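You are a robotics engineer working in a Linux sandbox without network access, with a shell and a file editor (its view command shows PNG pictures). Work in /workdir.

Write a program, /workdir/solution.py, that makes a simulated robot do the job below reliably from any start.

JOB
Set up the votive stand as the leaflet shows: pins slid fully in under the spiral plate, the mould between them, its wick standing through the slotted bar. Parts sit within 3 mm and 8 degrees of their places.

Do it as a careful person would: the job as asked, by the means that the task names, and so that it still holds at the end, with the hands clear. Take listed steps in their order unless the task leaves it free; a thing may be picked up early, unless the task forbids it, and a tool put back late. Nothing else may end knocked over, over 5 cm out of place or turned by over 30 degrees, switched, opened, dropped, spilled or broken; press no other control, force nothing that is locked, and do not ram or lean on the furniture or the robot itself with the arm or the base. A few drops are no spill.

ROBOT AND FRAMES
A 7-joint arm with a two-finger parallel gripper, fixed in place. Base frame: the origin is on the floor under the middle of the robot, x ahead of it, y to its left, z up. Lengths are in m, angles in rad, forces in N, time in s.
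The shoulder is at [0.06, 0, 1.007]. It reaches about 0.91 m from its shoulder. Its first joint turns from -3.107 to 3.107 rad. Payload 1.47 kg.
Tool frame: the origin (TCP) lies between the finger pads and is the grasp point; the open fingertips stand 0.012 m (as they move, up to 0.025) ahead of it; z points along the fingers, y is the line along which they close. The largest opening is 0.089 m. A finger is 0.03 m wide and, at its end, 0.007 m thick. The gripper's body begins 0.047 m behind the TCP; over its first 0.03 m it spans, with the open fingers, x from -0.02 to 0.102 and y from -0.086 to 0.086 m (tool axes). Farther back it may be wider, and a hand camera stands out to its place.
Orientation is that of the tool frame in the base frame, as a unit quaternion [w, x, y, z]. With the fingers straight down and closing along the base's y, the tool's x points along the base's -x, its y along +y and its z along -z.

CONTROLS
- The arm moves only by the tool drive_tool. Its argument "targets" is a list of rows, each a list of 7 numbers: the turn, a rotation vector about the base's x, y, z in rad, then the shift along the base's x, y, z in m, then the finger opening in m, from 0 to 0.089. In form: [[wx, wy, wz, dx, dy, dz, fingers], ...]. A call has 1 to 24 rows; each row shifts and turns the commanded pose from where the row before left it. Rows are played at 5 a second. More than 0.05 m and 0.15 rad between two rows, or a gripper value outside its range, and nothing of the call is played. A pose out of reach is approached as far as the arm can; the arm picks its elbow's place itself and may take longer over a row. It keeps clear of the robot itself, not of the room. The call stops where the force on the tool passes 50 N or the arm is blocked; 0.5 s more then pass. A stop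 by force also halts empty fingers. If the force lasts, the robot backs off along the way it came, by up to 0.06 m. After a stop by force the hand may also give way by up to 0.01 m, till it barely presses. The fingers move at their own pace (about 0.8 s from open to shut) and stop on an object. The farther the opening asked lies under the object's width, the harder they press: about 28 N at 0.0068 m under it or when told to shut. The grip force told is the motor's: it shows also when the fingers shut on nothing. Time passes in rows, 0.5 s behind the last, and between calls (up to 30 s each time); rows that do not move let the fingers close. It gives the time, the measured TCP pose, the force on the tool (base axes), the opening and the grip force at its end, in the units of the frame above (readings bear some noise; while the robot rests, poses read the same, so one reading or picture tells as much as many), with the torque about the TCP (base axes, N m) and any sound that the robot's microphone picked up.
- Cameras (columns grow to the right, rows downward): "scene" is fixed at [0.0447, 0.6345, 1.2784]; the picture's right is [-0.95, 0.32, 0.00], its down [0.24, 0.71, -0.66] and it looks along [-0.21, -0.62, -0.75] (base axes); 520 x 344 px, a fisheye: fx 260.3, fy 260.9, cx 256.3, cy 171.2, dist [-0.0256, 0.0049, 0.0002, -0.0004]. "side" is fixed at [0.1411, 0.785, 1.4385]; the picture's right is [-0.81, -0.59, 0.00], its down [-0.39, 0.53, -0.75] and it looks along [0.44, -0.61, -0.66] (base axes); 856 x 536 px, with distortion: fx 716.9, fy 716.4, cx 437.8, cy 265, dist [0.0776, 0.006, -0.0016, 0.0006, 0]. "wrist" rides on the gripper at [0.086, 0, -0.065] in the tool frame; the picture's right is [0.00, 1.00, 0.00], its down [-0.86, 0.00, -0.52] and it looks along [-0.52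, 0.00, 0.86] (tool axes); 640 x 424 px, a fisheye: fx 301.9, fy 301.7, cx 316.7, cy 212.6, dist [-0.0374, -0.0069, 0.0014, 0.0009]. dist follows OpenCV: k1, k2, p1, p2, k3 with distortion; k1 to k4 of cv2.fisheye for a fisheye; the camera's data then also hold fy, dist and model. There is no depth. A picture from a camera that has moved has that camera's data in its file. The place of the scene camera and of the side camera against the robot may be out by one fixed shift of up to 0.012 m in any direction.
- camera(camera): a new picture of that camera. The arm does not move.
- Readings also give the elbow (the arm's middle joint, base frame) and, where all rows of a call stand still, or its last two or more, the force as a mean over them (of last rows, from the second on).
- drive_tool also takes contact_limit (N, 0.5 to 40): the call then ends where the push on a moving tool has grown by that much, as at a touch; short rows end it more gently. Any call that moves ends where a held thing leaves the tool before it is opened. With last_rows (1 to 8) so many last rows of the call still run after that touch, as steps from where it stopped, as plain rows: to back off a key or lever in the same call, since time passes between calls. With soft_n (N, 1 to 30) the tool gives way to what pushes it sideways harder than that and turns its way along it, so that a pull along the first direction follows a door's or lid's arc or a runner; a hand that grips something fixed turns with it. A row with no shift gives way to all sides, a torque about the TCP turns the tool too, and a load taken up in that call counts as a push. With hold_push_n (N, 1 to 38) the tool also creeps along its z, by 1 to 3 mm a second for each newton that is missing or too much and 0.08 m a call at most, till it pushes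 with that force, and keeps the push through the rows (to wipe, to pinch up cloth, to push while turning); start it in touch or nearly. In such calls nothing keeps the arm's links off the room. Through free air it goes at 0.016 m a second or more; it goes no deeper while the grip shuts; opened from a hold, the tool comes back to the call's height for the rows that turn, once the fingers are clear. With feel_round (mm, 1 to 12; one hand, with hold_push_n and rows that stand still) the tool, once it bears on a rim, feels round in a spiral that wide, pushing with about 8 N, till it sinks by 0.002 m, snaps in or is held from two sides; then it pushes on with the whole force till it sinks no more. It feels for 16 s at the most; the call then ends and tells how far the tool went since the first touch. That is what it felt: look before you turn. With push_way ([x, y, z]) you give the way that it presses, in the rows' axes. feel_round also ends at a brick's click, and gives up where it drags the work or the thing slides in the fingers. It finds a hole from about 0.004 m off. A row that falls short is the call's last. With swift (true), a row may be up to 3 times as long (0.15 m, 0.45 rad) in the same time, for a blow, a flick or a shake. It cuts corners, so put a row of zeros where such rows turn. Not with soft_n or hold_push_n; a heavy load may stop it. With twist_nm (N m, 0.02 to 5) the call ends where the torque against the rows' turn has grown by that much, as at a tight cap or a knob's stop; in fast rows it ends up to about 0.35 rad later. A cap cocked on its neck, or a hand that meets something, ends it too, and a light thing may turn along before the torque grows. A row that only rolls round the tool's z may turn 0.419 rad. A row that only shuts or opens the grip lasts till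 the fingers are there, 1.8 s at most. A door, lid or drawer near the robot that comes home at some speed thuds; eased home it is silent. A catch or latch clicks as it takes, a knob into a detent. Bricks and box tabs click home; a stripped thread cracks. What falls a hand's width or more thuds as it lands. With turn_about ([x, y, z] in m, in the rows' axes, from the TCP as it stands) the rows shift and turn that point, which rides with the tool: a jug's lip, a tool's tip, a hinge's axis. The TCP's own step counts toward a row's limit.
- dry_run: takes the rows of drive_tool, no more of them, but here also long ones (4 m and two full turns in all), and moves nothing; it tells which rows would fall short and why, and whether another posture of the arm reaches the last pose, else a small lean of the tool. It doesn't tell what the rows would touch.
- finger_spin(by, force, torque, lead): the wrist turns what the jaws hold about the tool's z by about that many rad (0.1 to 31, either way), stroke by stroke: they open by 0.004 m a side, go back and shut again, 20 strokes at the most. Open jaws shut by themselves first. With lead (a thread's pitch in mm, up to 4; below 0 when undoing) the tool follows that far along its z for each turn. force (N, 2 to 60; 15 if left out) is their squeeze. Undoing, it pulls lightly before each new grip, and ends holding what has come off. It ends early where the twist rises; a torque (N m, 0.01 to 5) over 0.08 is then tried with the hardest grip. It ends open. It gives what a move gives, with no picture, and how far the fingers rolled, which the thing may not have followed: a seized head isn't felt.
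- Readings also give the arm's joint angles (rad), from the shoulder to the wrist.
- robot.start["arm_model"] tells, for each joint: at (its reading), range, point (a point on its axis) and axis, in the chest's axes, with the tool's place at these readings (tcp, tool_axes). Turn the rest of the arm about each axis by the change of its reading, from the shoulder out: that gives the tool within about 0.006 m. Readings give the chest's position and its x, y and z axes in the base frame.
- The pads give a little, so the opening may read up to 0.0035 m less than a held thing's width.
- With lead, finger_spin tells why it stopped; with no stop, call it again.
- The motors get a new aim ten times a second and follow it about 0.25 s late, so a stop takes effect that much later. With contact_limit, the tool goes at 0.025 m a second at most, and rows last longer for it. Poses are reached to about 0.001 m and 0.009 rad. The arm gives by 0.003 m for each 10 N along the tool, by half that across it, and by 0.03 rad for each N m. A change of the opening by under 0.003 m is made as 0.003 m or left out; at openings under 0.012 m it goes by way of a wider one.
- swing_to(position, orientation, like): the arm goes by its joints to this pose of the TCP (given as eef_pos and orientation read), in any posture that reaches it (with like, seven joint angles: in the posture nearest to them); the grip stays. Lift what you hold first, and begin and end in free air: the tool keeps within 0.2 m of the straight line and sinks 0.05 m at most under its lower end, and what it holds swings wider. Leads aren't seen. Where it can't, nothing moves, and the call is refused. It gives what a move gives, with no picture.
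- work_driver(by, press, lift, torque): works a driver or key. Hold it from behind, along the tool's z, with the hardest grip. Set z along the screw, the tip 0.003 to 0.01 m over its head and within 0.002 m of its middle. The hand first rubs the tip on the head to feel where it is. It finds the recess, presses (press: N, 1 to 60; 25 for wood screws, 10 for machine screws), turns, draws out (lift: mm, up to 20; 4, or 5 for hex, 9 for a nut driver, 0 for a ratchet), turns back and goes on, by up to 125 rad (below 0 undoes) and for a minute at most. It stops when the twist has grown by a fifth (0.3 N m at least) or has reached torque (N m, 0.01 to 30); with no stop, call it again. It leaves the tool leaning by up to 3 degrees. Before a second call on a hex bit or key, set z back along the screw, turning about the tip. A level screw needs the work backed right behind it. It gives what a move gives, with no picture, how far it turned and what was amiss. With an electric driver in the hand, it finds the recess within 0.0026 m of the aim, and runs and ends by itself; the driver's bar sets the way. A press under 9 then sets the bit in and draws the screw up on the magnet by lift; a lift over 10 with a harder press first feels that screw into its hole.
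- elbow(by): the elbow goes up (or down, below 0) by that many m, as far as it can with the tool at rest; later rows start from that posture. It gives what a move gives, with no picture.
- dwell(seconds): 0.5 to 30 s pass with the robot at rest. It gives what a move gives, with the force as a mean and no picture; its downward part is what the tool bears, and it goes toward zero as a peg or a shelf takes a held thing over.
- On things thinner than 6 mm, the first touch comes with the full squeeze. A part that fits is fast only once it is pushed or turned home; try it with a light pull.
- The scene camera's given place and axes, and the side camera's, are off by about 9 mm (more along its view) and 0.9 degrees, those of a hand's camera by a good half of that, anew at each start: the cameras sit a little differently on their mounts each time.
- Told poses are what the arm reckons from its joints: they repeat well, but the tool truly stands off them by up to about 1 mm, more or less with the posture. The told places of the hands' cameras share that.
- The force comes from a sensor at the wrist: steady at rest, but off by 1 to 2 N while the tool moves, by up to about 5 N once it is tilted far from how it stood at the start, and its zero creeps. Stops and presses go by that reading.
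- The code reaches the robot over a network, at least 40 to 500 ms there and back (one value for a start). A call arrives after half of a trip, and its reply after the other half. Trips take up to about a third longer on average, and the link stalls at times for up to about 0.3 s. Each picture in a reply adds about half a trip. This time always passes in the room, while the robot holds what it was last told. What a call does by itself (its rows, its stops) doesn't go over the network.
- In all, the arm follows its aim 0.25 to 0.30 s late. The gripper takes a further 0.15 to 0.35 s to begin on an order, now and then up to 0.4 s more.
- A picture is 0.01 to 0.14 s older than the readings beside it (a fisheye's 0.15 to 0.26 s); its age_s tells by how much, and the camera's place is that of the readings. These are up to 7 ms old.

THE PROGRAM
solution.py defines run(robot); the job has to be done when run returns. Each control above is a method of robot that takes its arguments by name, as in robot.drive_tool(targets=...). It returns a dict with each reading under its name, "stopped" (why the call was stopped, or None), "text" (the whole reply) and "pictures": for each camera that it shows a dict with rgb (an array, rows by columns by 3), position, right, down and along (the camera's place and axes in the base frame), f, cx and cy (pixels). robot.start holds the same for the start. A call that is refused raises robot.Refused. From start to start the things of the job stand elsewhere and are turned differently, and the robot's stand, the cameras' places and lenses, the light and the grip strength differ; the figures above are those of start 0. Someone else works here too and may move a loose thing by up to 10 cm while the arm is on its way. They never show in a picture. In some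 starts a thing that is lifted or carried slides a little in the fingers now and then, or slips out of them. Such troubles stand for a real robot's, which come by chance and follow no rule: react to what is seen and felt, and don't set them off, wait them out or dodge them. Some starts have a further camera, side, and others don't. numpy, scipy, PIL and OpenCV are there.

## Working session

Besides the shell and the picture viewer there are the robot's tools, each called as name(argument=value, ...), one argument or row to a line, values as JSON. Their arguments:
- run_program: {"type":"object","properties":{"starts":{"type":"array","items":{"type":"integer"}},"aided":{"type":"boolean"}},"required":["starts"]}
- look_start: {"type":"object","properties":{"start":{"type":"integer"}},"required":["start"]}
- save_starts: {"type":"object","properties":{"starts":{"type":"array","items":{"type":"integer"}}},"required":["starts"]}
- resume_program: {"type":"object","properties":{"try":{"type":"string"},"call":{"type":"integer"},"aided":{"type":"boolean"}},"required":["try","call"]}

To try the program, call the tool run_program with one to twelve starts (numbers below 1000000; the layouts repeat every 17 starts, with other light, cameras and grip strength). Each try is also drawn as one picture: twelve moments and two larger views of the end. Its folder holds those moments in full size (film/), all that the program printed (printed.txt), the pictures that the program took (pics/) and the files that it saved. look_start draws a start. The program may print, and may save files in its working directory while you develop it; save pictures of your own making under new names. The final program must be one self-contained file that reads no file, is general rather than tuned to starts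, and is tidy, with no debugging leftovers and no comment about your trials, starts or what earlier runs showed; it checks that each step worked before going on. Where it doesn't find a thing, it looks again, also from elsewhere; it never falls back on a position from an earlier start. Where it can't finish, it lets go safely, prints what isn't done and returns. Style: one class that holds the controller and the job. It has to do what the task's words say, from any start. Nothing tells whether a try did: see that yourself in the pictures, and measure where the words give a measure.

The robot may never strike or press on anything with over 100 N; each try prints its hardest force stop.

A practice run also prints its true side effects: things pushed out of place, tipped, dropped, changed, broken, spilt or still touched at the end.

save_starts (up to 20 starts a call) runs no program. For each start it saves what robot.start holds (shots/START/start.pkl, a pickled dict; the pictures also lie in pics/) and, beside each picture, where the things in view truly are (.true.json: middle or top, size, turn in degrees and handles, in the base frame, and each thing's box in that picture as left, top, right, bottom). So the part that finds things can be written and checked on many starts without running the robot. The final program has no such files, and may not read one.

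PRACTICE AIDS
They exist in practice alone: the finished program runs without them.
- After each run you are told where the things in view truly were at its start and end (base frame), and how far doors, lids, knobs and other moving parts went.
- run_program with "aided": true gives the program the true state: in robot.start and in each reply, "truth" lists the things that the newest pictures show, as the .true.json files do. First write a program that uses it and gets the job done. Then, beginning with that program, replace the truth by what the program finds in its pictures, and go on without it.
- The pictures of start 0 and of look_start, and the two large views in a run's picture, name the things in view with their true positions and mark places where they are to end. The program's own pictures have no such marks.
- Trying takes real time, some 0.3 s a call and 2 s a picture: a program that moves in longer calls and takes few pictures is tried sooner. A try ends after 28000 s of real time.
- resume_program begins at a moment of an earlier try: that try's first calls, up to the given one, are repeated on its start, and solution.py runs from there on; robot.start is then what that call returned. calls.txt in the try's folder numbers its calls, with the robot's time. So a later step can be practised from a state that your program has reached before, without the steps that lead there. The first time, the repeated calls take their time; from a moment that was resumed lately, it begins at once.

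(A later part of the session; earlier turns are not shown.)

```bash
cd /workdir; sed -n 1,370p dev/part2.py
```

```text
# ---------------------------------------------------------------- ways to hold things

def item_of(name, pose, stray=False):
    """A part somewhere; a stray is one that does not simply stand where the overviews find it."""
    return SimpleNamespace(name=name, pose=pose, stray=stray)


def solid_of(item):
    return placed(item.pose, PARTS[item.name].solid)


def middle_of(item):
    return apply(item.pose, [0, 0, PARTS[item.name].middle])


def viewpoint(target, away, heading, pitch):
    """The tool pose from which the camera looks at a point."""
    tool = frame(yaw=heading) @ pitched(pitch)
    return frame(*(target - apply(tool, CAMERA_SEAT + away * CAMERA_AXIS))) @ tool


def proper_grasps(item):
    """The tool poses, in a part's own frame, with which it can be fitted; each with its turn and a cost."""
    part = PARTS[item.name]
    turns = range(0, 360, 15 if item.name in ("pin", "mould") else 180)
    pitches = {"plate": (0, 10, 20), "wick": (15, 25), "bar": (0,)}.get(item.name, (0, 10, 20, 30, 40))
    for turn, pitch in itertools.product(turns, pitches):
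        behind = part.depth * np.cos(np.radians(pitch)) - fingertip(part.width)
        aside = pitch / 3 - 7 if item.name == "pin" else 0      # brings a pin's foot into the camera's view
        yield (part.pinch @ frame(yaw=turn) @ pitched(pitch) @ frame(aside, 0, behind), turn,
               pitch / 5 + (20 if item.name == "plate" and turn else 0))


def rescue_grasps(item):
    """Tool poses in a lying part's frame that straddle its long axis, a pad's corner first; each with a cost."""
    part = PARTS[item.name]
    axis, origin = (item.pose[:3, 0], middle_of(item)) if item.name == "bar" else item.pose[:3, 2:].T
    for (along, bite), turn, pitch in itertools.product(part.holds, (0, 180), (-30, -15, 0, 15, 30)):
        inset = bite / np.abs([np.cos(np.radians(pitch)), np.sin(np.radians(pitch))]).sum()
        grasp = (inv(item.pose) @ frame(*(origin + along * axis), bearing(axis) + turn) @ pitched(pitch)
                 @ frame(np.sign(pitch) * (15 - inset), 0, inset - fingertip(part.width)))
        on_shaft = item.name == "pin" and along > 6
        if not (on_shaft and clearance(placed(grasp, finger_boxes(part.width)), [FOOT]) < 0.5):
            yield grasp, abs(pitch) / 10 + 3 * max(0, 3 - bite)


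def pinched(name, pose):
    """A part's pose in the tool frame once the pads have pressed it to their middle and square to them."""
    patch = pose @ PARTS[name].pinch
    across = patch[:3, :2] @ patch[1, :2] if name in ("pin", "mould") else patch[:3, 1] * patch[1, 1]
    square = turned(patch, np.degrees(np.cross(unit(across), [0, 1, 0])))
    return frame(y=-patch[1, 3]) @ square @ inv(PARTS[name].pinch)


def resting(name, grasp):
    """How a part held by a grasp is best set on a table, upright or else flat: a cost and the tool's pose."""
    part, options = PARTS[name], [(np.inf, None)]
    steepest, rolls = (75, (0, 35, -35)) if name == "bar" else (60, (0,))
    for pitch, roll in itertools.product(np.arange(-30, steepest + 1, 2.5), rolls):
        tool = offset([0, 0, 0, roll, 0, 0]) @ pitched(pitch)
        item = item_of(name, tool @ inv(grasp))
        tool = frame(*-middle_of(item)[:2], -heights(solid_of(item))[0]) @ tool
        lean = lean_of(item.pose)
        if heights(placed(tool, hand_boxes(part.gape)))[0] > 1.5:
            options.append(((lean / 3 if lean < part.steady else 40 + abs(lean - 92)) + abs(pitch) / 6, tool))
    return min(options, key=lambda option: option[0])


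# ---------------------------------------------------------------- the robot at work

STEPS = {"first pin": "pin", "second pin": "pin", "third pin": "pin", "fourth pin": "pin",
         "plate": "plate", "mould": "mould", "wick": "wick", "bar": "bar"}
PLACES = {**{step: frame(yaw=yaw) @ frame(PIN_HOME, 0, SLOT_FLOOR) for step, yaw in zip(STEPS, (0, 90, 270, 180))},
          "plate": frame(z=BASE_TOP), "mould": frame(z=BASE_TOP + PLATE_THICKNESS),
          "wick": frame(z=BASE_TOP + PLATE_THICKNESS + MOULD_FLOOR),
          "bar": frame(z=BASE_TOP + PLATE_THICKNESS + MOULD_HEIGHT)}
LAYERS = {name: layer for layer, name in enumerate(PARTS)}
BASE_SOLID = drum(64, 0, SLOT_FLOOR) + drum(12, 0, 15) + [box((-25, -25, 0), (25, 25, BASE_TOP))] + [
    box((*low, 0), (*high, BASE_TOP), yaw + turn) for yaw in (0, 90, 180, 270) for low, high, turn in
    (((7, 7), (60, 28), 0), ((7, -28), (60, -7), 0), ((56, -20), (64, 20), 0), ((30, -20), (64, 20), 45))]
FIXTURES = {"wick": [box((-27, -17, -WICK_REST), (27, 17, 9))],
            "bar": [box((side * 24, -14, -BAR_REST), (side * 38, 14, 0)) for side in (1, -1)]}
AROUND = ((0, 0), (1, 0), (-1, 0), (0, 1), (0, -1))
OVERVIEWS = (((-100, -70), (-100, 150)), ((-180, 250), (-180, -170)), ((-20, -170), (-20, 40), (-20, 250)))
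HOME = viewpoint([520, 230, BENCH], 350, 0, 20)


class VotiveStand:
    """The arm's controller and the job. A move that goes wrong raises RuntimeError and is made good later."""

    def __init__(self, robot):
        self.robot = robot
        self.opening = 22.0
        self.mount = np.eye(4)      # the camera's true pose in the frame that it is told to have
        self.base = None
        self.leaflet = []
        self.fixtures = {}          # boxes round the wick's holder and the bar's rest
        self.loose = []             # the parts that wait to be fitted
        self.lost = []              # parts that have to be searched for, each where it was last
        self.built = {}             # step -> the part on the stand
        self.fittings = dict.fromkeys(STEPS, 0)     # how often each step has been done
        self.held = None            # the part in the fingers, with its pose in the tool frame
        self.calibrated = False
        self.checked = True         # the stand has been looked over since it was last worked on
        self.setbacks = 0           # since the last part was fitted
        self.random = np.random.default_rng(0)
        self.note(robot.start)

    # ------------------------------------------------------------ moving

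    def note(self, reading):
        """Takes in a reading, and notices a part that has slipped from the fingers."""
        self.width, self.squeeze = 1000 * reading["grip_width"], reading["gripper_force"]
        self.joints = reading["joint angles"]
        self.tool = frame(*(1000 * np.array(reading["eef_pos"])))
        self.tool[:3, :3] = Rotation.from_quat(np.roll(reading["orientation"], -1)).as_matrix()
        held = self.held
        if held and ("left the tool" in (reading.get("stopped") or "")
                     or self.width < max(held.width - 2, held.width / 2)):
            self.held = None
            self.lost.append(item_of(held.name, self.tool @ held.pose))
            raise RuntimeError(f"the {held.name} slipped from the fingers")

    def follow(self, poses, **limits):
        """Plays tool poses that lie a row apart; returns why the arm stopped before their end, if it did."""
        for first in range(0, len(poses), 24):
            rows, at = [], self.tool
            for pose in poses[first:first + 24]:
                turn = np.round(np.radians(turn_between(at, pose)), 4)
                shift = np.round(pose[:3, 3] - at[:3, 3], 1)
                rows.append([*turn.tolist(), *(shift / 1000).tolist(), self.opening / 1000])
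                at = turned(frame(*shift) @ at, np.degrees(turn))
            reading = self.robot.drive_tool(targets=rows, **limits)
            self.note(reading)
            if reading["stopped"] or distance(self.tool, at) > 9:
                return reading["stopped"] or "fell short"
        return None

    def drive(self, goal, pace=40.0, via=(), **limits):
        """Moves in straight lines to a tool pose, by whole millimetres; tells whether a touch ended the move.

        Where the arm is held up otherwise, it backs off along the way it came.
        """
        goal = frame(*(np.round(goal[:3, 3] - self.tool[:3, 3]) - (goal - self.tool)[:3, 3])) @ goal
        poses = [pose for start, end in itertools.pairwise([self.tool, *via, goal]) for pose in route(start, end, pace)]
        start, stopped = self.tool, self.follow(poses, **limits)
        if stopped == "fell short" or (stopped and not limits):
            passed = [start, *poses[:np.argmin([distance(self.tool, pose) for pose in poses])]]
            self.follow(route(self.tool, passed[-1], pace) + passed[-2:-7:-1])
            raise RuntimeError(f"the arm {stopped}")
        return bool(stopped)

    def shift(self, way, pace=20.0, **limits):
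        return self.drive(frame(*way) @ self.tool, pace, **limits)

    def set_fingers(self, opening):
        self.opening = opening
        self.note(self.robot.drive_tool(targets=[[0.0] * 6 + [opening / 1000]] * 2))

    def settle(self, goal, keys, slack):
        """Brings some points of the tool frame to where they are in the goal pose.

        The arm only stops on a grid, so slight leans make up for the fractions of a millimetre.
        slack tells how much less an error counts along the hand's heading, across it and in height.
        """
        wanted, axes = apply(goal, keys), frame(yaw=yaw_of(goal))[:3, :3]

        def misfit(tool):
            return np.sqrt(np.mean(np.sum(((apply(tool, keys) - wanted) @ axes / slack) ** 2, 1))
                           + 0.02 * np.sum(turn_between(tool, goal) ** 2))

        for attempt in range(12):
            options = []
            for extra in itertools.product((-1, 0, 1), repeat=3):
                turn = TURN_STEP * (np.round(turn_between(self.tool, goal) / TURN_STEP) + extra)
                tool = turned(self.tool, turn)
                options.append(frame(*np.round((wanted - apply(tool, keys)).mean(0))) @ tool)
            best = min(options, key=misfit)
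            if misfit(self.tool) < max(0.25, misfit(best) + 0.05) + 0.03 * attempt:
                return
            self.drive(best, 10.0)
        if misfit(self.tool) > 2:
            raise RuntimeError("the arm does not get to its goal")

    def obstacles(self, but=None):
        """Boxes round all that stands on the bench."""
        boxes = self.leaflet + sum(self.fixtures.values(), [])
        if self.base is not None:
            boxes = boxes + placed(self.base, BASE_SOLID)
        return boxes + [solid for item in [*self.loose, *self.built.values()] if item is not but
                        for solid in solid_of(item)]

    def bench(self):
        top = BENCH if self.base is None else self.base[2, 3]
        return box((-2000, -2000, top - 500), (2000, 2000, top))

    def room(self, tool, opening, obstacles):
        """The gap that the hand and its load leave to some obstacles."""
        load = solid_of(self.held) if self.held else []
        return clearance(placed(tool, hand_boxes(opening) + load), obstacles)

    def travel(self, goal):
        """Goes up, across and down. An empty hand stays high; a load is kept low and taken round tall things."""
        pace, gap = (14.0, 14.0 if self.held.name == "plate" else 8.0) if self.held else (36.0, 25.0)
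        opening, obstacles = max(self.width, self.opening), self.obstacles() + [self.bench()]
        straight = [self.tool, *route(self.tool, goal, pace)]
        ends = self.tool[2, 3], goal[2, 3]
        sideways = np.cross([0, 0, 1], (goal - self.tool)[:3, 3])
        options = []
        for bulge in (0, 0.2, -0.2, 0.4, -0.4) if self.held else (0,):
            path = [frame(*(bulge * np.sin(t) * sideways)) @ pose
                    for pose, t in zip(straight, np.linspace(0, np.pi, len(straight)))]
            levels = np.full(len(path), min(ends) if self.held else max(min(ends), BENCH + 140))
            for k, pose in enumerate(path):
                while (free := self.room(drawn_in(at_height(pose, levels[k])), opening, obstacles)) < gap:
                    levels[k] += np.clip(gap - free, 1, 6)
            steps = np.r_[ends[0], np.maximum(levels[:-1], levels[1:]), ends[1]]
            steps = np.minimum(np.maximum.accumulate(steps), np.maximum.accumulate(steps[::-1])[::-1])
            stairs = [at_height(pose, level) for k, pose in enumerate(path) for level in dict.fromkeys(steps[k:k + 2])
                      if bulge or not self.held or abs(steps[k + 1] - steps[k]) > 0.5]
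            if not bulge or all(map(in_reach, stairs)):
                options.append((steps.mean() + 12 * abs(bulge), [drawn_in(pose) for pose in stairs]))
        self.drive(goal, 1.7 * pace if self.held else 40.0, min(options, key=lambda option: option[0])[1])

    def unfold(self):
        """Goes high over the bench and swings the elbow up and the wrist to the middle of its range."""
        self.travel(frame(*HOME[:3, 3], azimuth(HOME) - azimuth(self.tool)) @ frame(*-self.tool[:3, 3]) @ self.tool)
        turn = np.radians(azimuth(HOME))
        with contextlib.suppress(self.robot.Refused):
            self.note(self.robot.swing_to(
                position=(HOME[:3, 3] / 1000).tolist(),
                orientation=np.roll(Rotation.from_matrix(HOME[:3, :3]).as_quat(), 1).tolist(),
                like=[turn, 0.0, 0.0, 2.2, 0.0, 0.7, turn]))

    def contorted(self, limit):
        """Whether the upper arm or the forearm is rolled beyond a limit (in rad), or the wrist bent backwards."""
        return max(abs(self.joints[2]), abs(self.joints[4]) / 1.3) > limit or self.joints[5] < 0

    # ------------------------------------------------------------ seeing

    def look(self):
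        self.note(self.robot.dwell(seconds=0.5))
        picture = self.robot.camera(camera="wrist")["pictures"]["wrist"]
        return make_view(picture, self.tool, self.width, self.mount)

    def look_from(self, tool):
        self.travel(tool)
        return self.look()

    def look_round(self, spot, turns):
        """Close pictures of a place from several sides, as far as there is room for the hand."""
        views, vary = [], self.random.uniform(-20, 20) if self.setbacks > 1 else 0
        for turn in sorted(turns, reverse=twist(self.tool) > 0):
            tools = [viewpoint(spot, away, bearing(spot - SHOULDER) + turn + vary, pitch)
                     for away, pitch in ((200, 0), (240, 0), (200, 20), (240, 20), (280, 31), (340, 45))]
            tools = [tool for tool in tools if in_reach(tool) and self.room(tool, self.opening, self.obstacles()) > 25]
            views += [self.look_from(tool) for tool in tools[:1]]
        if not views:
            raise RuntimeError("there is no room for a close look")
        return views

    def overview(self, shifts, pitch=20):
        """Pictures of the bench from high above some places round the base."""
        views = []
        for x, y in shifts:
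            tool = drawn_in(viewpoint(self.base[:3, 3] + [x, y, 0], 350, 0, pitch))
            self.travel(tool)
            if self.contorted(0.9):     # the calibration holds best while the elbow stays up
                self.unfold()
                self.travel(tool)
            views.append(self.look())
        return views

    def find_base(self):
        self.unfold()
        for x, y in ((570, 230), (570, 0), (570, 430), (570, -200), (680, 200), (450, 200)):
            view = self.look_from(viewpoint([x, y, BENCH], 350, 0, 36))
            for guess in candidates("base", bench_map(view, BENCH + BASE_TOP, [])):
                pose, _ = locate([view], "base", frame(z=BENCH) @ guess, 10)
                fitted, support = refine([view], "base", pose, [3, 3, 8, 0, 0, 3])
                if support > 0.6:
                    self.base = fitted @ frame(yaw=-90 * np.round((yaw_of(fitted) + 90) / 90))
                    return
        raise RuntimeError("the base is not in sight")

    def calibrate(self):
        """Finds how the camera sits on the hand, and the base's true pose, from all sides of the base."""
        views = self.overview(((-60, -70), (-60, 150)), 36)
        self.leaflet = find_leaflet(views, self.base)
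        vary = self.random.uniform(-30, 30) if self.setbacks else 0
        for turn, pitch in ((0, 31), (100, 31), (100, 0), (0, 0), (-100, 0), (-100, 31)):
            tool = viewpoint(self.base[:3, 3], 235, azimuth(self.base) + turn + vary, pitch)
            if in_reach(tool) and self.room(tool, self.opening, self.obstacles()) > 25:
                views.append(self.look_from(tool))
        seen = []
        for view in views:
            pose, _ = search([view], "base", [self.base], 18, 1.5)
            pose, support = refine([view], "base", pose, [5, 5, 8, 1, 1, 3])
            if support > 0.6:
                seen.append((view, find_edges(view, "base", pose, [], 1.5)[0]))
        if len(seen) < 5:
            raise RuntimeError("the base is too unclear to calibrate on")

        def errors(v):
            base, mount = self.base @ frame(*v[6:10]), offset(v[:6])
            return np.concatenate([edge_errors(view, edges, base, view.told @ mount) for view, edges in seen]) + v[10]

        values = np.zeros(11)
        for scale in (20, 2, 0.5):
            values = solve(errors, values, [5, 5, 5, 1, 1, 1, 10, 10, 10, 3, 0.2], scale)
        if np.median(np.abs(errors(values))) > 0.6:
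            raise RuntimeError("the pictures of the base disagree")
        self.mount, self.base = offset(values[:6]), self.base @ frame(*values[6:10])
        for view in views:
            view.pose = view.told @ self.mount
        self.leaflet = find_leaflet(views[:2], self.base)
        self.calibrated = True

    def find_loose(self, views, name, count):
        """The likeliest upright parts of one kind that the views show beside all that is known."""
        bench = self.base[2, 3]
        charts, levels, radius = {
            "pin": ([5], [0], 6), "plate": ([5], [0], 10), "mould": ([25], [0], 10),
            "wick": ([11, 42], [WICK_REST, 0], 28), "bar": ([12], [BAR_REST, 0], 12)}[name]
        found = []
        for view, chart in itertools.product(views, charts):
            for guess in candidates(name, bench_map(view, bench + chart, self.leaflet)):
                if apart(guess, self.base) > 400 or any(apart(guess, pose) < 15 for pose, _ in found):
                    continue
                fits = [locate(views, name, frame(z=bench + level) @ guess, radius, self.leaflet) for level in levels]
                pose, support = fits[-1] if fits[-1][1] > fits[0][1] + 0.15 else fits[0]
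                if name == "pin" and clearance(solid_of(item_of(name, pose)), self.obstacles()) < -2:
                    continue
                if support > 0.5 and all(apart(pose, other) > 12 for other, _ in found):
                    found.append((pose, support + likeness(views, name, pose) / 2))
        found = [fit for fit in found if fit[1] > 0.8]
        return [item_of(name, pose) for pose, _ in sorted(found, key=lambda fit: -fit[1])[:count]]

    def unaccounted(self, name):
        """How many parts of one kind are neither on the stand nor known to lie somewhere."""
        return list(STEPS.values()).count(name) - sum(item.name == name for item in [*self.loose, *self.built.values()])

    def survey(self):
        """Finds the parts that are still to be fitted, looking from more places while one is missing."""
        views = []
        for shifts in OVERVIEWS:
            views += self.overview(shifts)
            self.loose = [item for item in self.loose if item.stray]
            for name in filter(self.unaccounted, reversed(PARTS)):
                items = self.find_loose(views, name, self.unaccounted(name))
                self.loose += items
                if items and name in FIXTURES and items[0].pose[2, 3] > self.base[2, 3] + 1:
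                    self.fixtures.setdefault(name, placed(items[0].pose, FIXTURES[name]))
            if not any(map(self.unaccounted, PARTS)):
                return
        for name in filter(self.unaccounted, PARTS):
            low, high = self.base[:3, 3] + [[-290, -380, 0], [260, 360, 2 * PARTS[name].middle + 25]]
            self.seek(item_of(name, hunt(views, name, low, high, self.obstacles())[0]))

    def seek(self, item):
        """Searches round the place where a part was last, and takes note of it in whatever way it lies."""
        name, spot, views = item.name, middle_of(item), []
        reach, level, top = (70, 15, 60) if name == "pin" else (115, 35, 112)
        self.set_fingers(max(self.width, PARTS[name].gape))
        for _ in range(3):
            spot[2] = self.base[2, 3]
            views += self.look_round(spot + [0, 0, level], (-140, -70, 0, 70, 140))
            pose, trust = hunt(views, name, spot - [reach, reach, 0], spot + [reach, reach, top], self.obstacles())
```

```bash
cd /workdir; sed -n 370,720p dev/part2.py; cat dev/debug.py
```

```text
            pose, trust = hunt(views, name, spot - [reach, reach, 0], spot + [reach, reach, top], self.obstacles())
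            item = item_of(name, pose, stray=True)
            if trust < 0.3 or norm((middle_of(item) - spot)[:2]) < reach - 40:
                break
            spot = middle_of(item)
        if trust > 0.55:
            self.loose.append(item)

    def sight(self, item, views):
        """Takes a closer look at a part that is about to be picked up."""
        screens = self.obstacles(but=item)
        if item.stray:
            look = "pin" if item.name == "pin" and lean_of(item.pose) < 15 else look_of("stray", item.name)
            pose, support = refine(views, look, item.pose, [0.7, 0.7, 0.7, 1, 1, 1], screens, reaches=(3, 1.5))
        else:
            screens = screens if item.name == "pin" else self.leaflet
            pose, _ = search(views, item.name, [item.pose], 6, 1, screens)
            pose, support = refine(views, item.name, pose, [2, 2, 0, 0, 0, 8 * (item.name != "mould")], screens)
        if support < (0.15 if item.stray else 0.5):
            raise RuntimeError(f"the {item.name} is no longer where it was")
        item.pose = pose

    def track(self, view):
        """Measures how the held part lies in the fingers, where its weight may have drawn it down."""
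        held, part = self.held, PARTS[self.held.name]
        held.pose = pinched(held.name, held.pose)
        axes = frame(*(self.tool @ held.pose @ part.pinch)[:3, 3], yaw_of(self.tool))
        local, best = inv(axes) @ self.tool @ held.pose, (0.0, None)
        spread = np.multiply(part.slides, [0.3, 1, 6, 1, 1, 1] if held.seen else 1)
        swings = (0, 5, -5, 10, -10, 15, -15) if held.name == "plate" else (0,)
        for sink, swing in itertools.product(range(0, 16, 3), swings):
            start = axes @ offset([0, 0, -sink, 0, swing, 0])
            pose, support = refine([view], look_of("held", held.name), start @ local, spread, (), start, (6, 3, 1.5))
            aside = apply(inv(start), (pose @ part.pinch)[:3, 3])[0] if held.name in ("pin", "wick") else 0
            doubt = (aside / 4) ** 2 + (0.15 + 0.01 * sink + 0.005 * abs(swing) if sink or swing else 0)
            best = max(best, (support - doubt, pose), key=lambda fit: fit[0])
            if best[0] > 0.7:
                break
        if best[0] > 0.35:
            held.pose, held.seen = inv(self.tool) @ best[1], True
        elif held.name not in ("pin", "wick"):      # the feet of these two are not always to be seen
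            raise RuntimeError(f"the {held.name} is not in the fingers as it was taken")

    def misplacement(self, step, item):
        """How far a part is from the place of a step, as a share of what is tolerated."""
        part, local = PARTS[item.name], inv(self.base @ PLACES[step]) @ item.pose
        shift = norm((apply(local, [0, 0, part.middle]) - [0, 0, part.middle]) * [1, 1, 0.7])
        angle = np.hypot(lean_of(local), wrap(yaw_of(local), part.period) if part.period else 0)
        margin = 0.82 if self.fittings[step] < 3 else 0.95      # for the error of the measurement
        return max(shift / (1.8 if item.name == "pin" else 3.0), angle / 8.0) / margin

    def inspect(self):
        """Looks the stand over. What is out of place, and all that rests on it, has to be fitted again."""
        views = self.look_round(self.base[:3, 3] + [0, 0, 25], (-115, 0, 115))
        faults = {}
        for step, item in self.built.items():
            if item.name == "pin" and "plate" in self.built:        # the plate's slots keep the pins in place
                continue
            spread = [1.5, 0.3, 0.2, 0, 0, 1] if item.name == "pin" else [2, 2, 0.7, 2, 2, 3 * (item.name != "mould")]
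            pose, support = refine(views, item.name, self.base @ PLACES[step], spread, self.obstacles(but=item),
                                   reaches=(6, 3, 1.5))
            if support < 0.5 or self.misplacement(step, item_of(item.name, pose)) > 1:
                faults[step] = item
            else:
                item.pose = pose
        self.lost += [self.built.pop(step) for step in faults]
        self.checked = True

    # ------------------------------------------------------------ taking

    def effort(self, tool, opening, obstacles):
        """The cost of working at a tool pose; infinite where the arm or the hand cannot be."""
        if not (tool[2, 2] < -0.6 and in_reach(tool) and in_reach(frame(z=70) @ tool)):
            return np.inf
        gap = min(self.room(tool, opening, obstacles), 2 * self.room(tool, opening, [self.bench()]))
        if gap < 1:
            return np.inf
        return 40 / min(gap + 1, 15) + (twist(tool) / 130) ** 4 + 3 * self.setbacks * self.random.random()

    def plan_fitting(self, item, step):
        """How to hold a part, and which of the equal turns of its place to bring it to; None if there is no way."""
        part, obstacles, best = PARTS[item.name], self.obstacles(but=item), (np.inf, None)
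        for grasp, turn, cost in proper_grasps(item) if lean_of(item.pose) < 40 else ():
            cost += self.effort(item.pose @ grasp, part.gape, obstacles)
            for spin in range(0, 360, part.period or 15) if cost < best[0] else ():
                askew = abs(wrap(turn + spin, 180)) if item.name == "pin" else 0
                tool = self.base @ PLACES[step] @ frame(yaw=spin) @ grasp
                total = cost + askew / 3 + abs(twist(tool) - twist(item.pose @ grasp)) / 30
                if askew <= 45 and total < best[0]:
                    total += self.effort(tool, part.gape, obstacles)
                    best = min(best, (total, (grasp, spin)), key=lambda option: option[0])
        return best[1]

    def plan_rescue(self, item):
        """How to hold a part so that it can be stood, or at least laid, on the free bench; None if there is no way."""
        obstacles, best = self.obstacles(but=item), (np.inf, None)
        grasps = [(grasp, cost) for grasp, _, cost in proper_grasps(item)]
        for grasp, cost in grasps + (list(rescue_grasps(item)) if lean_of(item.pose) > 20 else []):
            cost += self.effort(item.pose @ grasp, PARTS[item.name].gape, obstacles)
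            if cost < best[0]:
                best = min(best, (cost + resting(item.name, grasp)[0], grasp), key=lambda option: option[0])
        return best[1]

    def drag(self, item):
        """Presses the shut fingertips on a part that is too hemmed in to be grasped, and draws it into the open."""
        obstacles, options = self.obstacles(but=item), []
        way = max(circle(35, 0, 24), key=lambda way: 3 * self.setbacks * self.random.random() + sum(
            min(clearance(placed(frame(*(t * way)), solid_of(item)), obstacles), 20) for t in (0.1, 0.4, 1)))
        for heading, x, y in itertools.product(range(0, 360, 15), (0, -10, 10), (0, -5, 5)):
            tool = frame(*middle_of(item), heading) @ frame(x, y, fingertip(0) + 3) @ pitched(0)
            efforts = [self.effort(frame(*(t * way)) @ tool, 0, obstacles) for t in (0, 1)]
            options.append((sum(efforts) + np.hypot(x, y) / 3, tool))
        cost, tool = min(options, key=lambda option: option[0])
        if cost == np.inf:
            raise RuntimeError(f"there is no room to get at the {item.name}")
        self.lost.append(item)
        self.checked = False
        self.travel(frame(z=45) @ tool)
        self.set_fingers(0.0)
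        if self.shift([0, 0, -50], 3.0, contact_limit=3):
            self.shift(way, 3.0, hold_push_n=4)
        self.shift([0, 0, 35], 8.0)

    def take(self, item, grasp):
        """Picks a part up, looking at it again on the way down. Until it is held it counts as lost."""
        part, tool = PARTS[item.name], item.pose @ grasp
        above = min(45, heights(solid_of(item))[1] - heights(placed(tool, finger_boxes(part.gape)))[0] + 4)
        up = way_out(tool)
        self.set_fingers(part.gape)
        self.lost.append(item)
        views = self.look_round(middle_of(item), (-45, 45)) if item.name == "wick" else []
        self.sight(item, views + [self.look_from(frame(*((above + 28) * up)) @ tool)])
        self.drive(frame(*((above + 4) * up)) @ item.pose @ grasp, 15.0)
        self.sight(item, views + [self.look()])
        self.settle(frame(*(above * up)) @ item.pose @ grasp, [[0, 0, fingertip(part.width)]], (2, 1.5, 5))
        goal = (item.pose @ grasp)[2, 3]
        if self.shift((goal - self.tool[2, 3]) / up[2] * up, 3.0, contact_limit=4):
            if self.tool[2, 3] > goal + 2.5:
                raise RuntimeError(f"the fingers met something at the {item.name}")
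            self.shift(up)
        self.set_fingers(part.shut)
        if not (self.squeeze > 2 and 0.6 < self.width < part.gape - 2):
            raise RuntimeError(f"the fingers missed the {item.name}")
        self.lost.pop()
        self.loose = [other for other in self.loose if other is not item]
        self.held = SimpleNamespace(name=item.name, pose=inv(self.tool) @ item.pose, width=self.width, seen=False)
        self.checked = False
        self.shift([0, 0, 18 if item.name == "wick" else 9], 5.0)

    # ------------------------------------------------------------ putting

    def hover(self, pose):
        """Holds the part at a pose, as exactly as the arm can. A long way down is felt for."""
        keys = apply(self.held.pose, PARTS[self.held.name].keys)
        goal, drop = pose @ inv(self.held.pose), self.over(pose)
        if drop > 6:
            self.drive(frame(z=drop) @ goal, 10.0)
            if self.shift([0, 0, -drop], 4.0, contact_limit=4):
                self.shift([0, 0, 3])
                goal = at_height(goal, self.tool[2, 3])
        self.settle(goal, keys, (3.0 if self.held.name == "pin" else 1.0, 1.0, 5.0))

    def over(self, seat):
        """How high the held part is over a pose."""
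        return (self.tool @ self.held.pose - seat)[2, 3]

    def let_go(self):
        """Opens the fingers and draws them clear; returns the part as it was left."""
        item = item_of(self.held.name, self.tool @ self.held.pose)
        self.held = None
        self.set_fingers(PARTS[item.name].gape)
        self.shift(35 * way_out(self.tool), 8.0)
        return item

    def approach(self, seat, height):
        """Carries the part to a height over its seat; returns the seat as seen from there.

        Seeing the stand and the part in one picture takes out the arm's error in that posture.
        """
        self.travel(frame(z=height) @ seat @ inv(self.held.pose))
        view = self.look()
        self.track(view)
        anchor = self.built.get("plate", item_of("base", self.base))
        screens = placed(self.tool, solid_of(self.held))
        screens += [solid for item in self.built.values() if item is not anchor for solid in solid_of(item)]
        seen, support = refine([view], anchor.name, anchor.pose, [1, 1, 0, 0, 0, 0.3], screens, reaches=(3, 1.5))
        return seen @ inv(anchor.pose) @ seat if support > 0.4 else seat

    def feel_in(self, seat, height, shifts, force, within):
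        """Lowers the part from a height onto its seat, trying it a little aside while it stops too high."""
        for x, y in shifts:
            self.hover(seat @ frame(x, y, height))
            if self.shift([0, 0, -8 - self.over(seat)], 1.0, contact_limit=force) and self.over(seat) < within:
                return True
            self.shift([0, 0, max(2, height - self.over(seat))], 5.0)
            self.track(self.look())
        return False

    def put_pin(self, seat, spin):
        """Sets a pin into its slot a little way out, then slides it in until the slot's end has stopped it twice."""
        seat = self.approach(seat @ frame(4, yaw=spin), 13)
        outward = (seat @ frame(yaw=-spin))[:3, 0]
        shifts = [apply(frame(yaw=-spin), [0, aside, 0])[:2] for aside in (0, 0.6, -0.6, 1.2, -1.2)]
        return (self.feel_in(seat, 10, shifts, 2.5, 5.0)
                and all(self.shift(-way * outward, 0.5, contact_limit=3) for way in (11, 7)))

    def put_plate(self, seat, spin):
        seat = self.approach(seat @ frame(yaw=spin - 1), 39)
        return self.feel_in(seat, 29, AROUND, 3.0, 3.5)

    def put_mould(self, seat, spin):
        seat = self.approach(seat @ frame(yaw=spin), 30)
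        return self.feel_in(seat, 24, AROUND, 3.0, 6.0)

    def put_wick(self, seat, spin):
        """Stands the wick in the recess of the mould's floor."""
        seat = self.approach(frame(*(self.built["mould"].pose - seat)[:2, 3] / 2) @ seat @ frame(yaw=spin), 54)
        self.hover(frame(z=12) @ seat)
        self.track(self.look())
        return self.feel_in(seat, 7, AROUND[:3], 2.0, 1.4) or self.feel_in(seat, 8, AROUND[:1], 2.0, 7.0)

    def put_bar(self, seat, spin):
        """Threads the bar's slot over the top of the wick, then brings the two to the middle."""
        top = self.built["wick"].pose @ frame(z=WICK_HEIGHT - 5)
        aim = frame(*top[:2, 3], seat[2, 3], yaw_of(seat) + wrap(yaw_of(top) - yaw_of(seat), 180) + spin)
        seen = self.approach(aim, 44)
        if not self.feel_in(seen, 39, [(0, 0), (0, 0.8), (0, -0.8), (1.5, 0), (-1.5, 0)], 1.5, 5.0):
            return False
        self.hover(frame(*(seat - aim)[:2, 3], self.over(seen) + 1) @ seen)
        return True

    def set_down(self):
        """Puts the held part on a free spot of the bench, upright if the grasp allows."""
        cost, rest = resting(self.held.name, inv(self.held.pose))
        obstacles, options = self.obstacles(), []
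        for spot in lattice(range(-180, 31, 30), range(-210, 181, 30), [0]) + self.base[:3, 3] if cost < np.inf else ():
            for turn in (-90, -45, 45, 90):
                tool = frame(*spot, bearing(spot - SHOULDER) + turn) @ rest
                if in_reach(tool, 40) and in_reach(frame(z=70) @ tool):
                    gap = min(clearance(placed(tool, solid_of(self.held)), obstacles), 50)
                    if gap > 15 and self.room(tool, self.width, obstacles) > 15:
                        remote = max(0, norm((spot - SHOULDER)[:2]) - 520)
                        way = apart(tool, self.tool) / 8 + abs(turn - twist(self.tool)) / 20
                        options.append((way + remote / 2 - gap / 2 + 3 * self.setbacks * self.random.random(), tool))
        if options:
            self.travel(frame(z=12) @ min(options, key=lambda option: option[0])[1])
        self.lower()

    def lower(self):
        """Lowers the held part until it touches something, and leaves it there."""
        lowest, _ = heights(placed(self.tool, solid_of(self.held)))
        self.shift([0, 0, self.base[2, 3] - 10 - lowest], 2.0, contact_limit=3)
        self.lost.append(self.let_go())

    # ------------------------------------------------------------ the job

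    def fit(self, step, item, grasp, spin):
        self.take(item, grasp)
        if abs(self.width - PARTS[item.name].width) > 2.5:
            raise RuntimeError(f"the {item.name} is askew in the fingers")
        self.track(self.look())
        if not getattr(self, "put_" + item.name)(self.base @ PLACES[step], spin):
            raise RuntimeError(f"the {item.name} does not go into its place")
        self.let_go()
        self.built[step] = item_of(item.name, self.base @ PLACES[step])
        self.fittings[step] += 1
        self.setbacks = 0

    def missing(self):
        return [step for step in STEPS if step not in self.built]

    def on_stand(self):
        """The loose parts that lie on the stand or against it, from the lowest layer up."""
        zone = placed(self.base, drum(64, 0, 200))
        return sorted((item for item in self.loose if item.stray and clearance(solid_of(item), zone) < 0),
                      key=lambda item: LAYERS[item.name])

    def build(self):
        """Works towards the first step that is not done."""
        step = self.missing()[0]
        name = STEPS[step]
        for later in [later for later in self.built if LAYERS[STEPS[later]] > LAYERS[name]]:
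            self.loose.append(item_of(STEPS[later], self.built.pop(later).pose, stray=True))
        if not self.on_stand():
            self.survey()
        waiting = sorted((item for item in self.loose if item.name == name), key=lambda it: -apart(it.pose, self.base))
        if not self.on_stand() + waiting:
            raise RuntimeError(f"no {name} is in sight")
        item = (self.on_stand() or waiting)[-1]
        plan = item.name == name and len(self.on_stand()) < 2 and self.plan_fitting(item, step)
        if plan:
            self.fit(step, item, *plan)
        elif (grasp := self.plan_rescue(item)) is not None:
            self.take(item, grasp)
        else:
            self.drag(item)

    def advance(self):
        """Makes the move that the state of things calls for."""
        if self.contorted(1.5) and not self.held:
            self.unfold()
        if not self.calibrated:
            self.find_base()
            self.calibrate()
        elif self.held:
            self.set_down()
        elif self.lost:
            item = self.lost.pop()
            self.loose = [other for other in self.loose if other is not item]
            self.seek(item)
            for step, item in itertools.product(self.missing(), self.on_stand()):
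                if item.name == STEPS[step] and self.misplacement(step, item) < 1:
                    self.loose = [other for other in self.loose if other is not item]
                    self.built[step] = item
        elif self.built and not self.checked and not self.on_stand():
            self.inspect()
        else:
            self.build()

    def withdraw(self):
        """Leaves nothing in the fingers and takes the hand away from the work."""
        for put_away in (self.set_down, self.lower, self.let_go):
            if self.held:
                self.attempt(put_away)
        self.set_fingers(max(self.width, 40.0))
        self.travel(HOME)

    def attempt(self, move):
        """Makes a move and tells whether it worked."""
        try:
            move()
        except (RuntimeError, ValueError, self.robot.Refused) as trouble:
            self.setbacks += 1
            print(f"Setback: {trouble}.")
            return False
        return True

    def run(self):
        for _ in range(120):
            if self.setbacks > 12 or (self.checked and not self.missing()):
                break
            self.attempt(self.advance)
        if not self.attempt(self.withdraw):
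            self.attempt(self.unfold)
        print(f"Not done: {', '.join(self.missing())}." if self.missing() else "The votive stand is set up.")


def run(robot):
    VotiveStand(robot).run()


# ================================================================ DEV ONLY
import pickle as _pk, time as _tm, traceback as _tb, functools as _ft, copy as _cp
_S = SimpleNamespace(n=0, job=None, depth=0, reading={'time': 0}, odds={}, budget=None, rng=None, events=[], left=99, again=0.15, truth=None, rows=45, calls=0, j3=0)
def _p(pose):
    if pose is None: return 'None'
    return f"({pose[0,3]:.1f},{pose[1,3]:.1f},{pose[2,3]:.1f} y{yaw_of(pose):.1f} l{lean_of(pose):.1f})"
def _t(tool): return f"({tool[0,3]:.1f},{tool[1,3]:.1f},{tool[2,3]:.1f} h{yaw_of(tool):.1f} p{np.degrees(np.arcsin(tool[2,0])):.1f} r{np.degrees(np.arcsin(tool[2,1])):.1f})"
def _log(*a): print(f"[{_S.reading['time']:6.1f}|{_S.calls}]", *a)
class _Proxy:
    def __init__(s, robot): s.r = robot; s.start = robot.start; s.Refused = robot.Refused
    def __getattr__(s, name):
        def call(**k):
            job, fake = _S.job, False
            if name == 'drive_tool' and job.held and _S.budget is not None:
                rows = k['targets']
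                if _S.budget < len(rows):
                    rows = [list(r) for r in rows[:_S.budget + 2]]
                    wide = (PARTS[job.held.name].gape + 8) / 1000
                    for r in rows[_S.budget:]: r[6] = wide
                    k = dict(targets=(rows + [[0] * 6 + [wide]] * 2)[:24]); fake = True; _S.budget = None; _S.left -= 1
                else: _S.budget -= len(rows)
            o = getattr(s.r, name)(**k); _S.calls += 1
            if 'time' in o and 'eef_pos' in o: _S.reading = o; _S.j3 = max(_S.j3, abs(o['joint angles'][2]))
            if 'left the tool' in (o.get('stopped') or '') and not fake: _S.events.append('REAL-SLIP ' + (job.held.name if job.held else '?'))
            if fake: o = dict(o, stopped='left the tool (injected)'); _S.events.append('inject ' + job.held.name); _log('INJECT', job.held.name)
            return o
        return call
def _dlook(self):
    self.note(self.robot.dwell(seconds=0.5))
    o = self.robot.camera(camera="wrist"); picture = o["pictures"]["wrist"]
    _S.n += 1; _S.truth = o.get('truth')
    _pk.dump(dict(picture=picture, tool=self.tool, width=self.width, truth=o.get('truth'), calls=_S.calls, state={k: v for k, v in vars(self).items() if k not in ('robot',)}), open(f'v{_S.n:03d}.pkl', 'wb'))
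    _log('look', _S.n, _t(self.tool), 'w %.1f' % self.width, 'J', np.round(_S.reading['joint angles'], 1).tolist())
    v = make_view(picture, self.tool, self.width, self.mount); v.n = _S.n
    return v
VotiveStand.look = _dlook
_refine, _hunt = refine, hunt
def refine(views, name, pose, *a, **k):
    r = _refine(views, name, pose, *a, **k)
    if _S.depth == 0: _log('   refine', name, [getattr(v, 'n', 0) for v in views], _p(pose), '->', _p(r[0]), 'support %.2f' % r[1])
    return r
_TN = {'pin': 'sliding pin', 'plate': 'spiral plate', 'mould': 'votive mould', 'wick': 'short wooden wick', 'bar': 'slotted bar'}
def hunt(views, name, low, high, screens):
    _S.depth += 1; t = _tm.process_time()
    try: r = _hunt(views, name, low, high, screens)
    finally: _S.depth -= 1
    c = apply(r[0], [0, 0, PARTS[name].middle]); T = [x for x in _S.truth or [] if x['name'] == _TN[name]]
    T = min(T, key=lambda x: norm(1000 * np.array(x['centre']) - c), default=None)
    _log('HUNT', name, [v.n for v in views], np.round(low).tolist(), np.round(high).tolist(), '->', _p(r[0]), 'trust %.2f' % r[1], T and f"err {np.round(c - 1000 * np.array(T['centre']), 1)} tilt {T['tilt']}", 'cpu %.0f' % (_tm.process_time() - t))
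    _S.events.append(f"hunt {name} l{lean_of(r[0]):.0f} z{r[0][2,3]-_S.job.base[2,3]:.0f} t{r[1]:.2f}")
    return r
def _wrap(name, show, quiet=False):
    f = getattr(VotiveStand, name)
    @_ft.wraps(f)
    def g(self, *a, **k):
        _S.depth += quiet; t = _tm.process_time()
        try: r = f(self, *a, **k)
        except RuntimeError as e:
            if name == 'advance': _log('!!', e); _S.events.append('!' + str(e)[:60])
            raise
        finally: _S.depth -= quiet
        m = show(self, r, *a, **k)
        if m is not None: _log(name, m, '(cpu %.1f)' % (_tm.process_time() - t) if _tm.process_time() - t > 1.5 else '')
        return r
    setattr(VotiveStand, name, g)
_take = VotiveStand.take
def _dtake(self, item, grasp):
    _log('TAKE', item.name, _p(item.pose), 'stray' if item.stray else '', 'tool', _t(item.pose @ grasp))
    _S.budget = int(_S.rng.integers(*(_S.rows[item.name] if isinstance(_S.rows, dict) else (0, _S.rows)))) if _S.left > 0 and _S.rng.random() < _S.odds.get(item.name, 0) * (_S.again if item.stray else 1) else None
    return _take(self, item, grasp)
VotiveStand.take = _dtake
_wrap('advance', lambda s, r: None)
_wrap('drive', lambda s, r, goal, pace=40, via=(), **k: f"{k} -> {_t(s.tool)} miss {np.round(s.tool[:3,3]-goal[:3,3],1)} {(_S.reading['stopped'] or '')[:17]} F {_S.reading['ft_force']} w {s.width:.1f} {_S.reading.get('sound','')}" if k or norm(s.tool[:3,3]-goal[:3,3]) > 3 else None)
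_wrap('settle', lambda s, r, goal, keys, *a: f"miss {np.round((apply(s.tool,keys)-apply(goal,keys)).mean(0),2)} turn {np.round(turn_between(goal,s.tool),2)}")
_wrap('set_fingers', lambda s, r, o: f"{o} -> {s.width:.1f} force {_S.reading['gripper_force']} F {_S.reading['ft_force']}")
_wrap('calibrate', lambda s, r: f"mount {np.round(s.mount[:3,3],2)} {np.round(turn_between(np.eye(4),s.mount),2)} base {_p(s.base)}")
_wrap('find_loose', lambda s, r, *a: None, True)
_wrap('survey', lambda s, r, *a: ' '.join(i.name + _p(i.pose) for i in s.loose))
_wrap('plan_fitting', lambda s, r, item, step: f"{step} " + (f"place {_t(s.base@PLACES[step]@frame(yaw=r[1])@r[0])}" if r else 'NONE'))
_wrap('plan_rescue', lambda s, r, item: 'NONE' if r is None else (lambda c: f"rest cost {c[0]:.1f} {_t(c[1])} lean {lean_of(c[1]@inv(r)):.1f}")(resting(item.name, r)))
_wrap('feel_in', lambda s, r, seat, *a: f"{r} over {s.over(seat):.2f}")
_wrap('inspect', lambda s, r: (s.lost and _S.events.append('faults ' + ','.join(i.name for i in s.lost))) or ' '.join(f"{k}:{s.misplacement(k, i):.2f}" for k, i in s.built.items()) + f" FAULTS {[i.name for i in s.lost]}" * bool(s.lost))
_wrap('set_down', lambda s, r: _S.events.append('down') or _p(s.lost[-1].pose) + f" joints {_S.reading['joint angles']}")
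_wrap('drag', lambda s, r, item: _S.events.append('drag') or item.name)
_wrap('fit', lambda s, r, step, *a: _S.events.append('+' + step.split()[0]) or step)
def run(robot):
    _S.rng = np.random.default_rng(int(abs(robot.start['pictures']['wrist']['f']) * 1000) + _SEED)
    _S.job = job = VotiveStand(_Proxy(robot))
    if robot.start['time'] > 1:
        import glob as _g, os as _os
        _S.rng = np.random.default_rng()
        for f in _g.glob('/workdir/dev/resume/*.pkl'):
            d = _pk.load(open(f, 'rb'))
            if norm(d['tool'] - job.tool) < 0.05 and abs(d['picture']['f'] - robot.start['pictures']['wrist']['f']) < 1e-6:
                vars(job).update(d['state']); print('RESUMED', f); break
        else: print('NO STATE'); return
    try: job.run()
    except Exception: print(_tb.format_exc()[-900:])
    print(' ' * 1900)
    _S.events.append('maxj3 %.1f' % _S.j3)
    _S.events = [e for k, e in enumerate(_S.events) if k < 2 or not e == _S.events[k - 1] == _S.events[k - 2]]
    print('EVENTS', ' | '.join(_S.events)); print('missing', job.missing(), 'cpu %.0f' % _tm.process_time())
_SEED = 0
```

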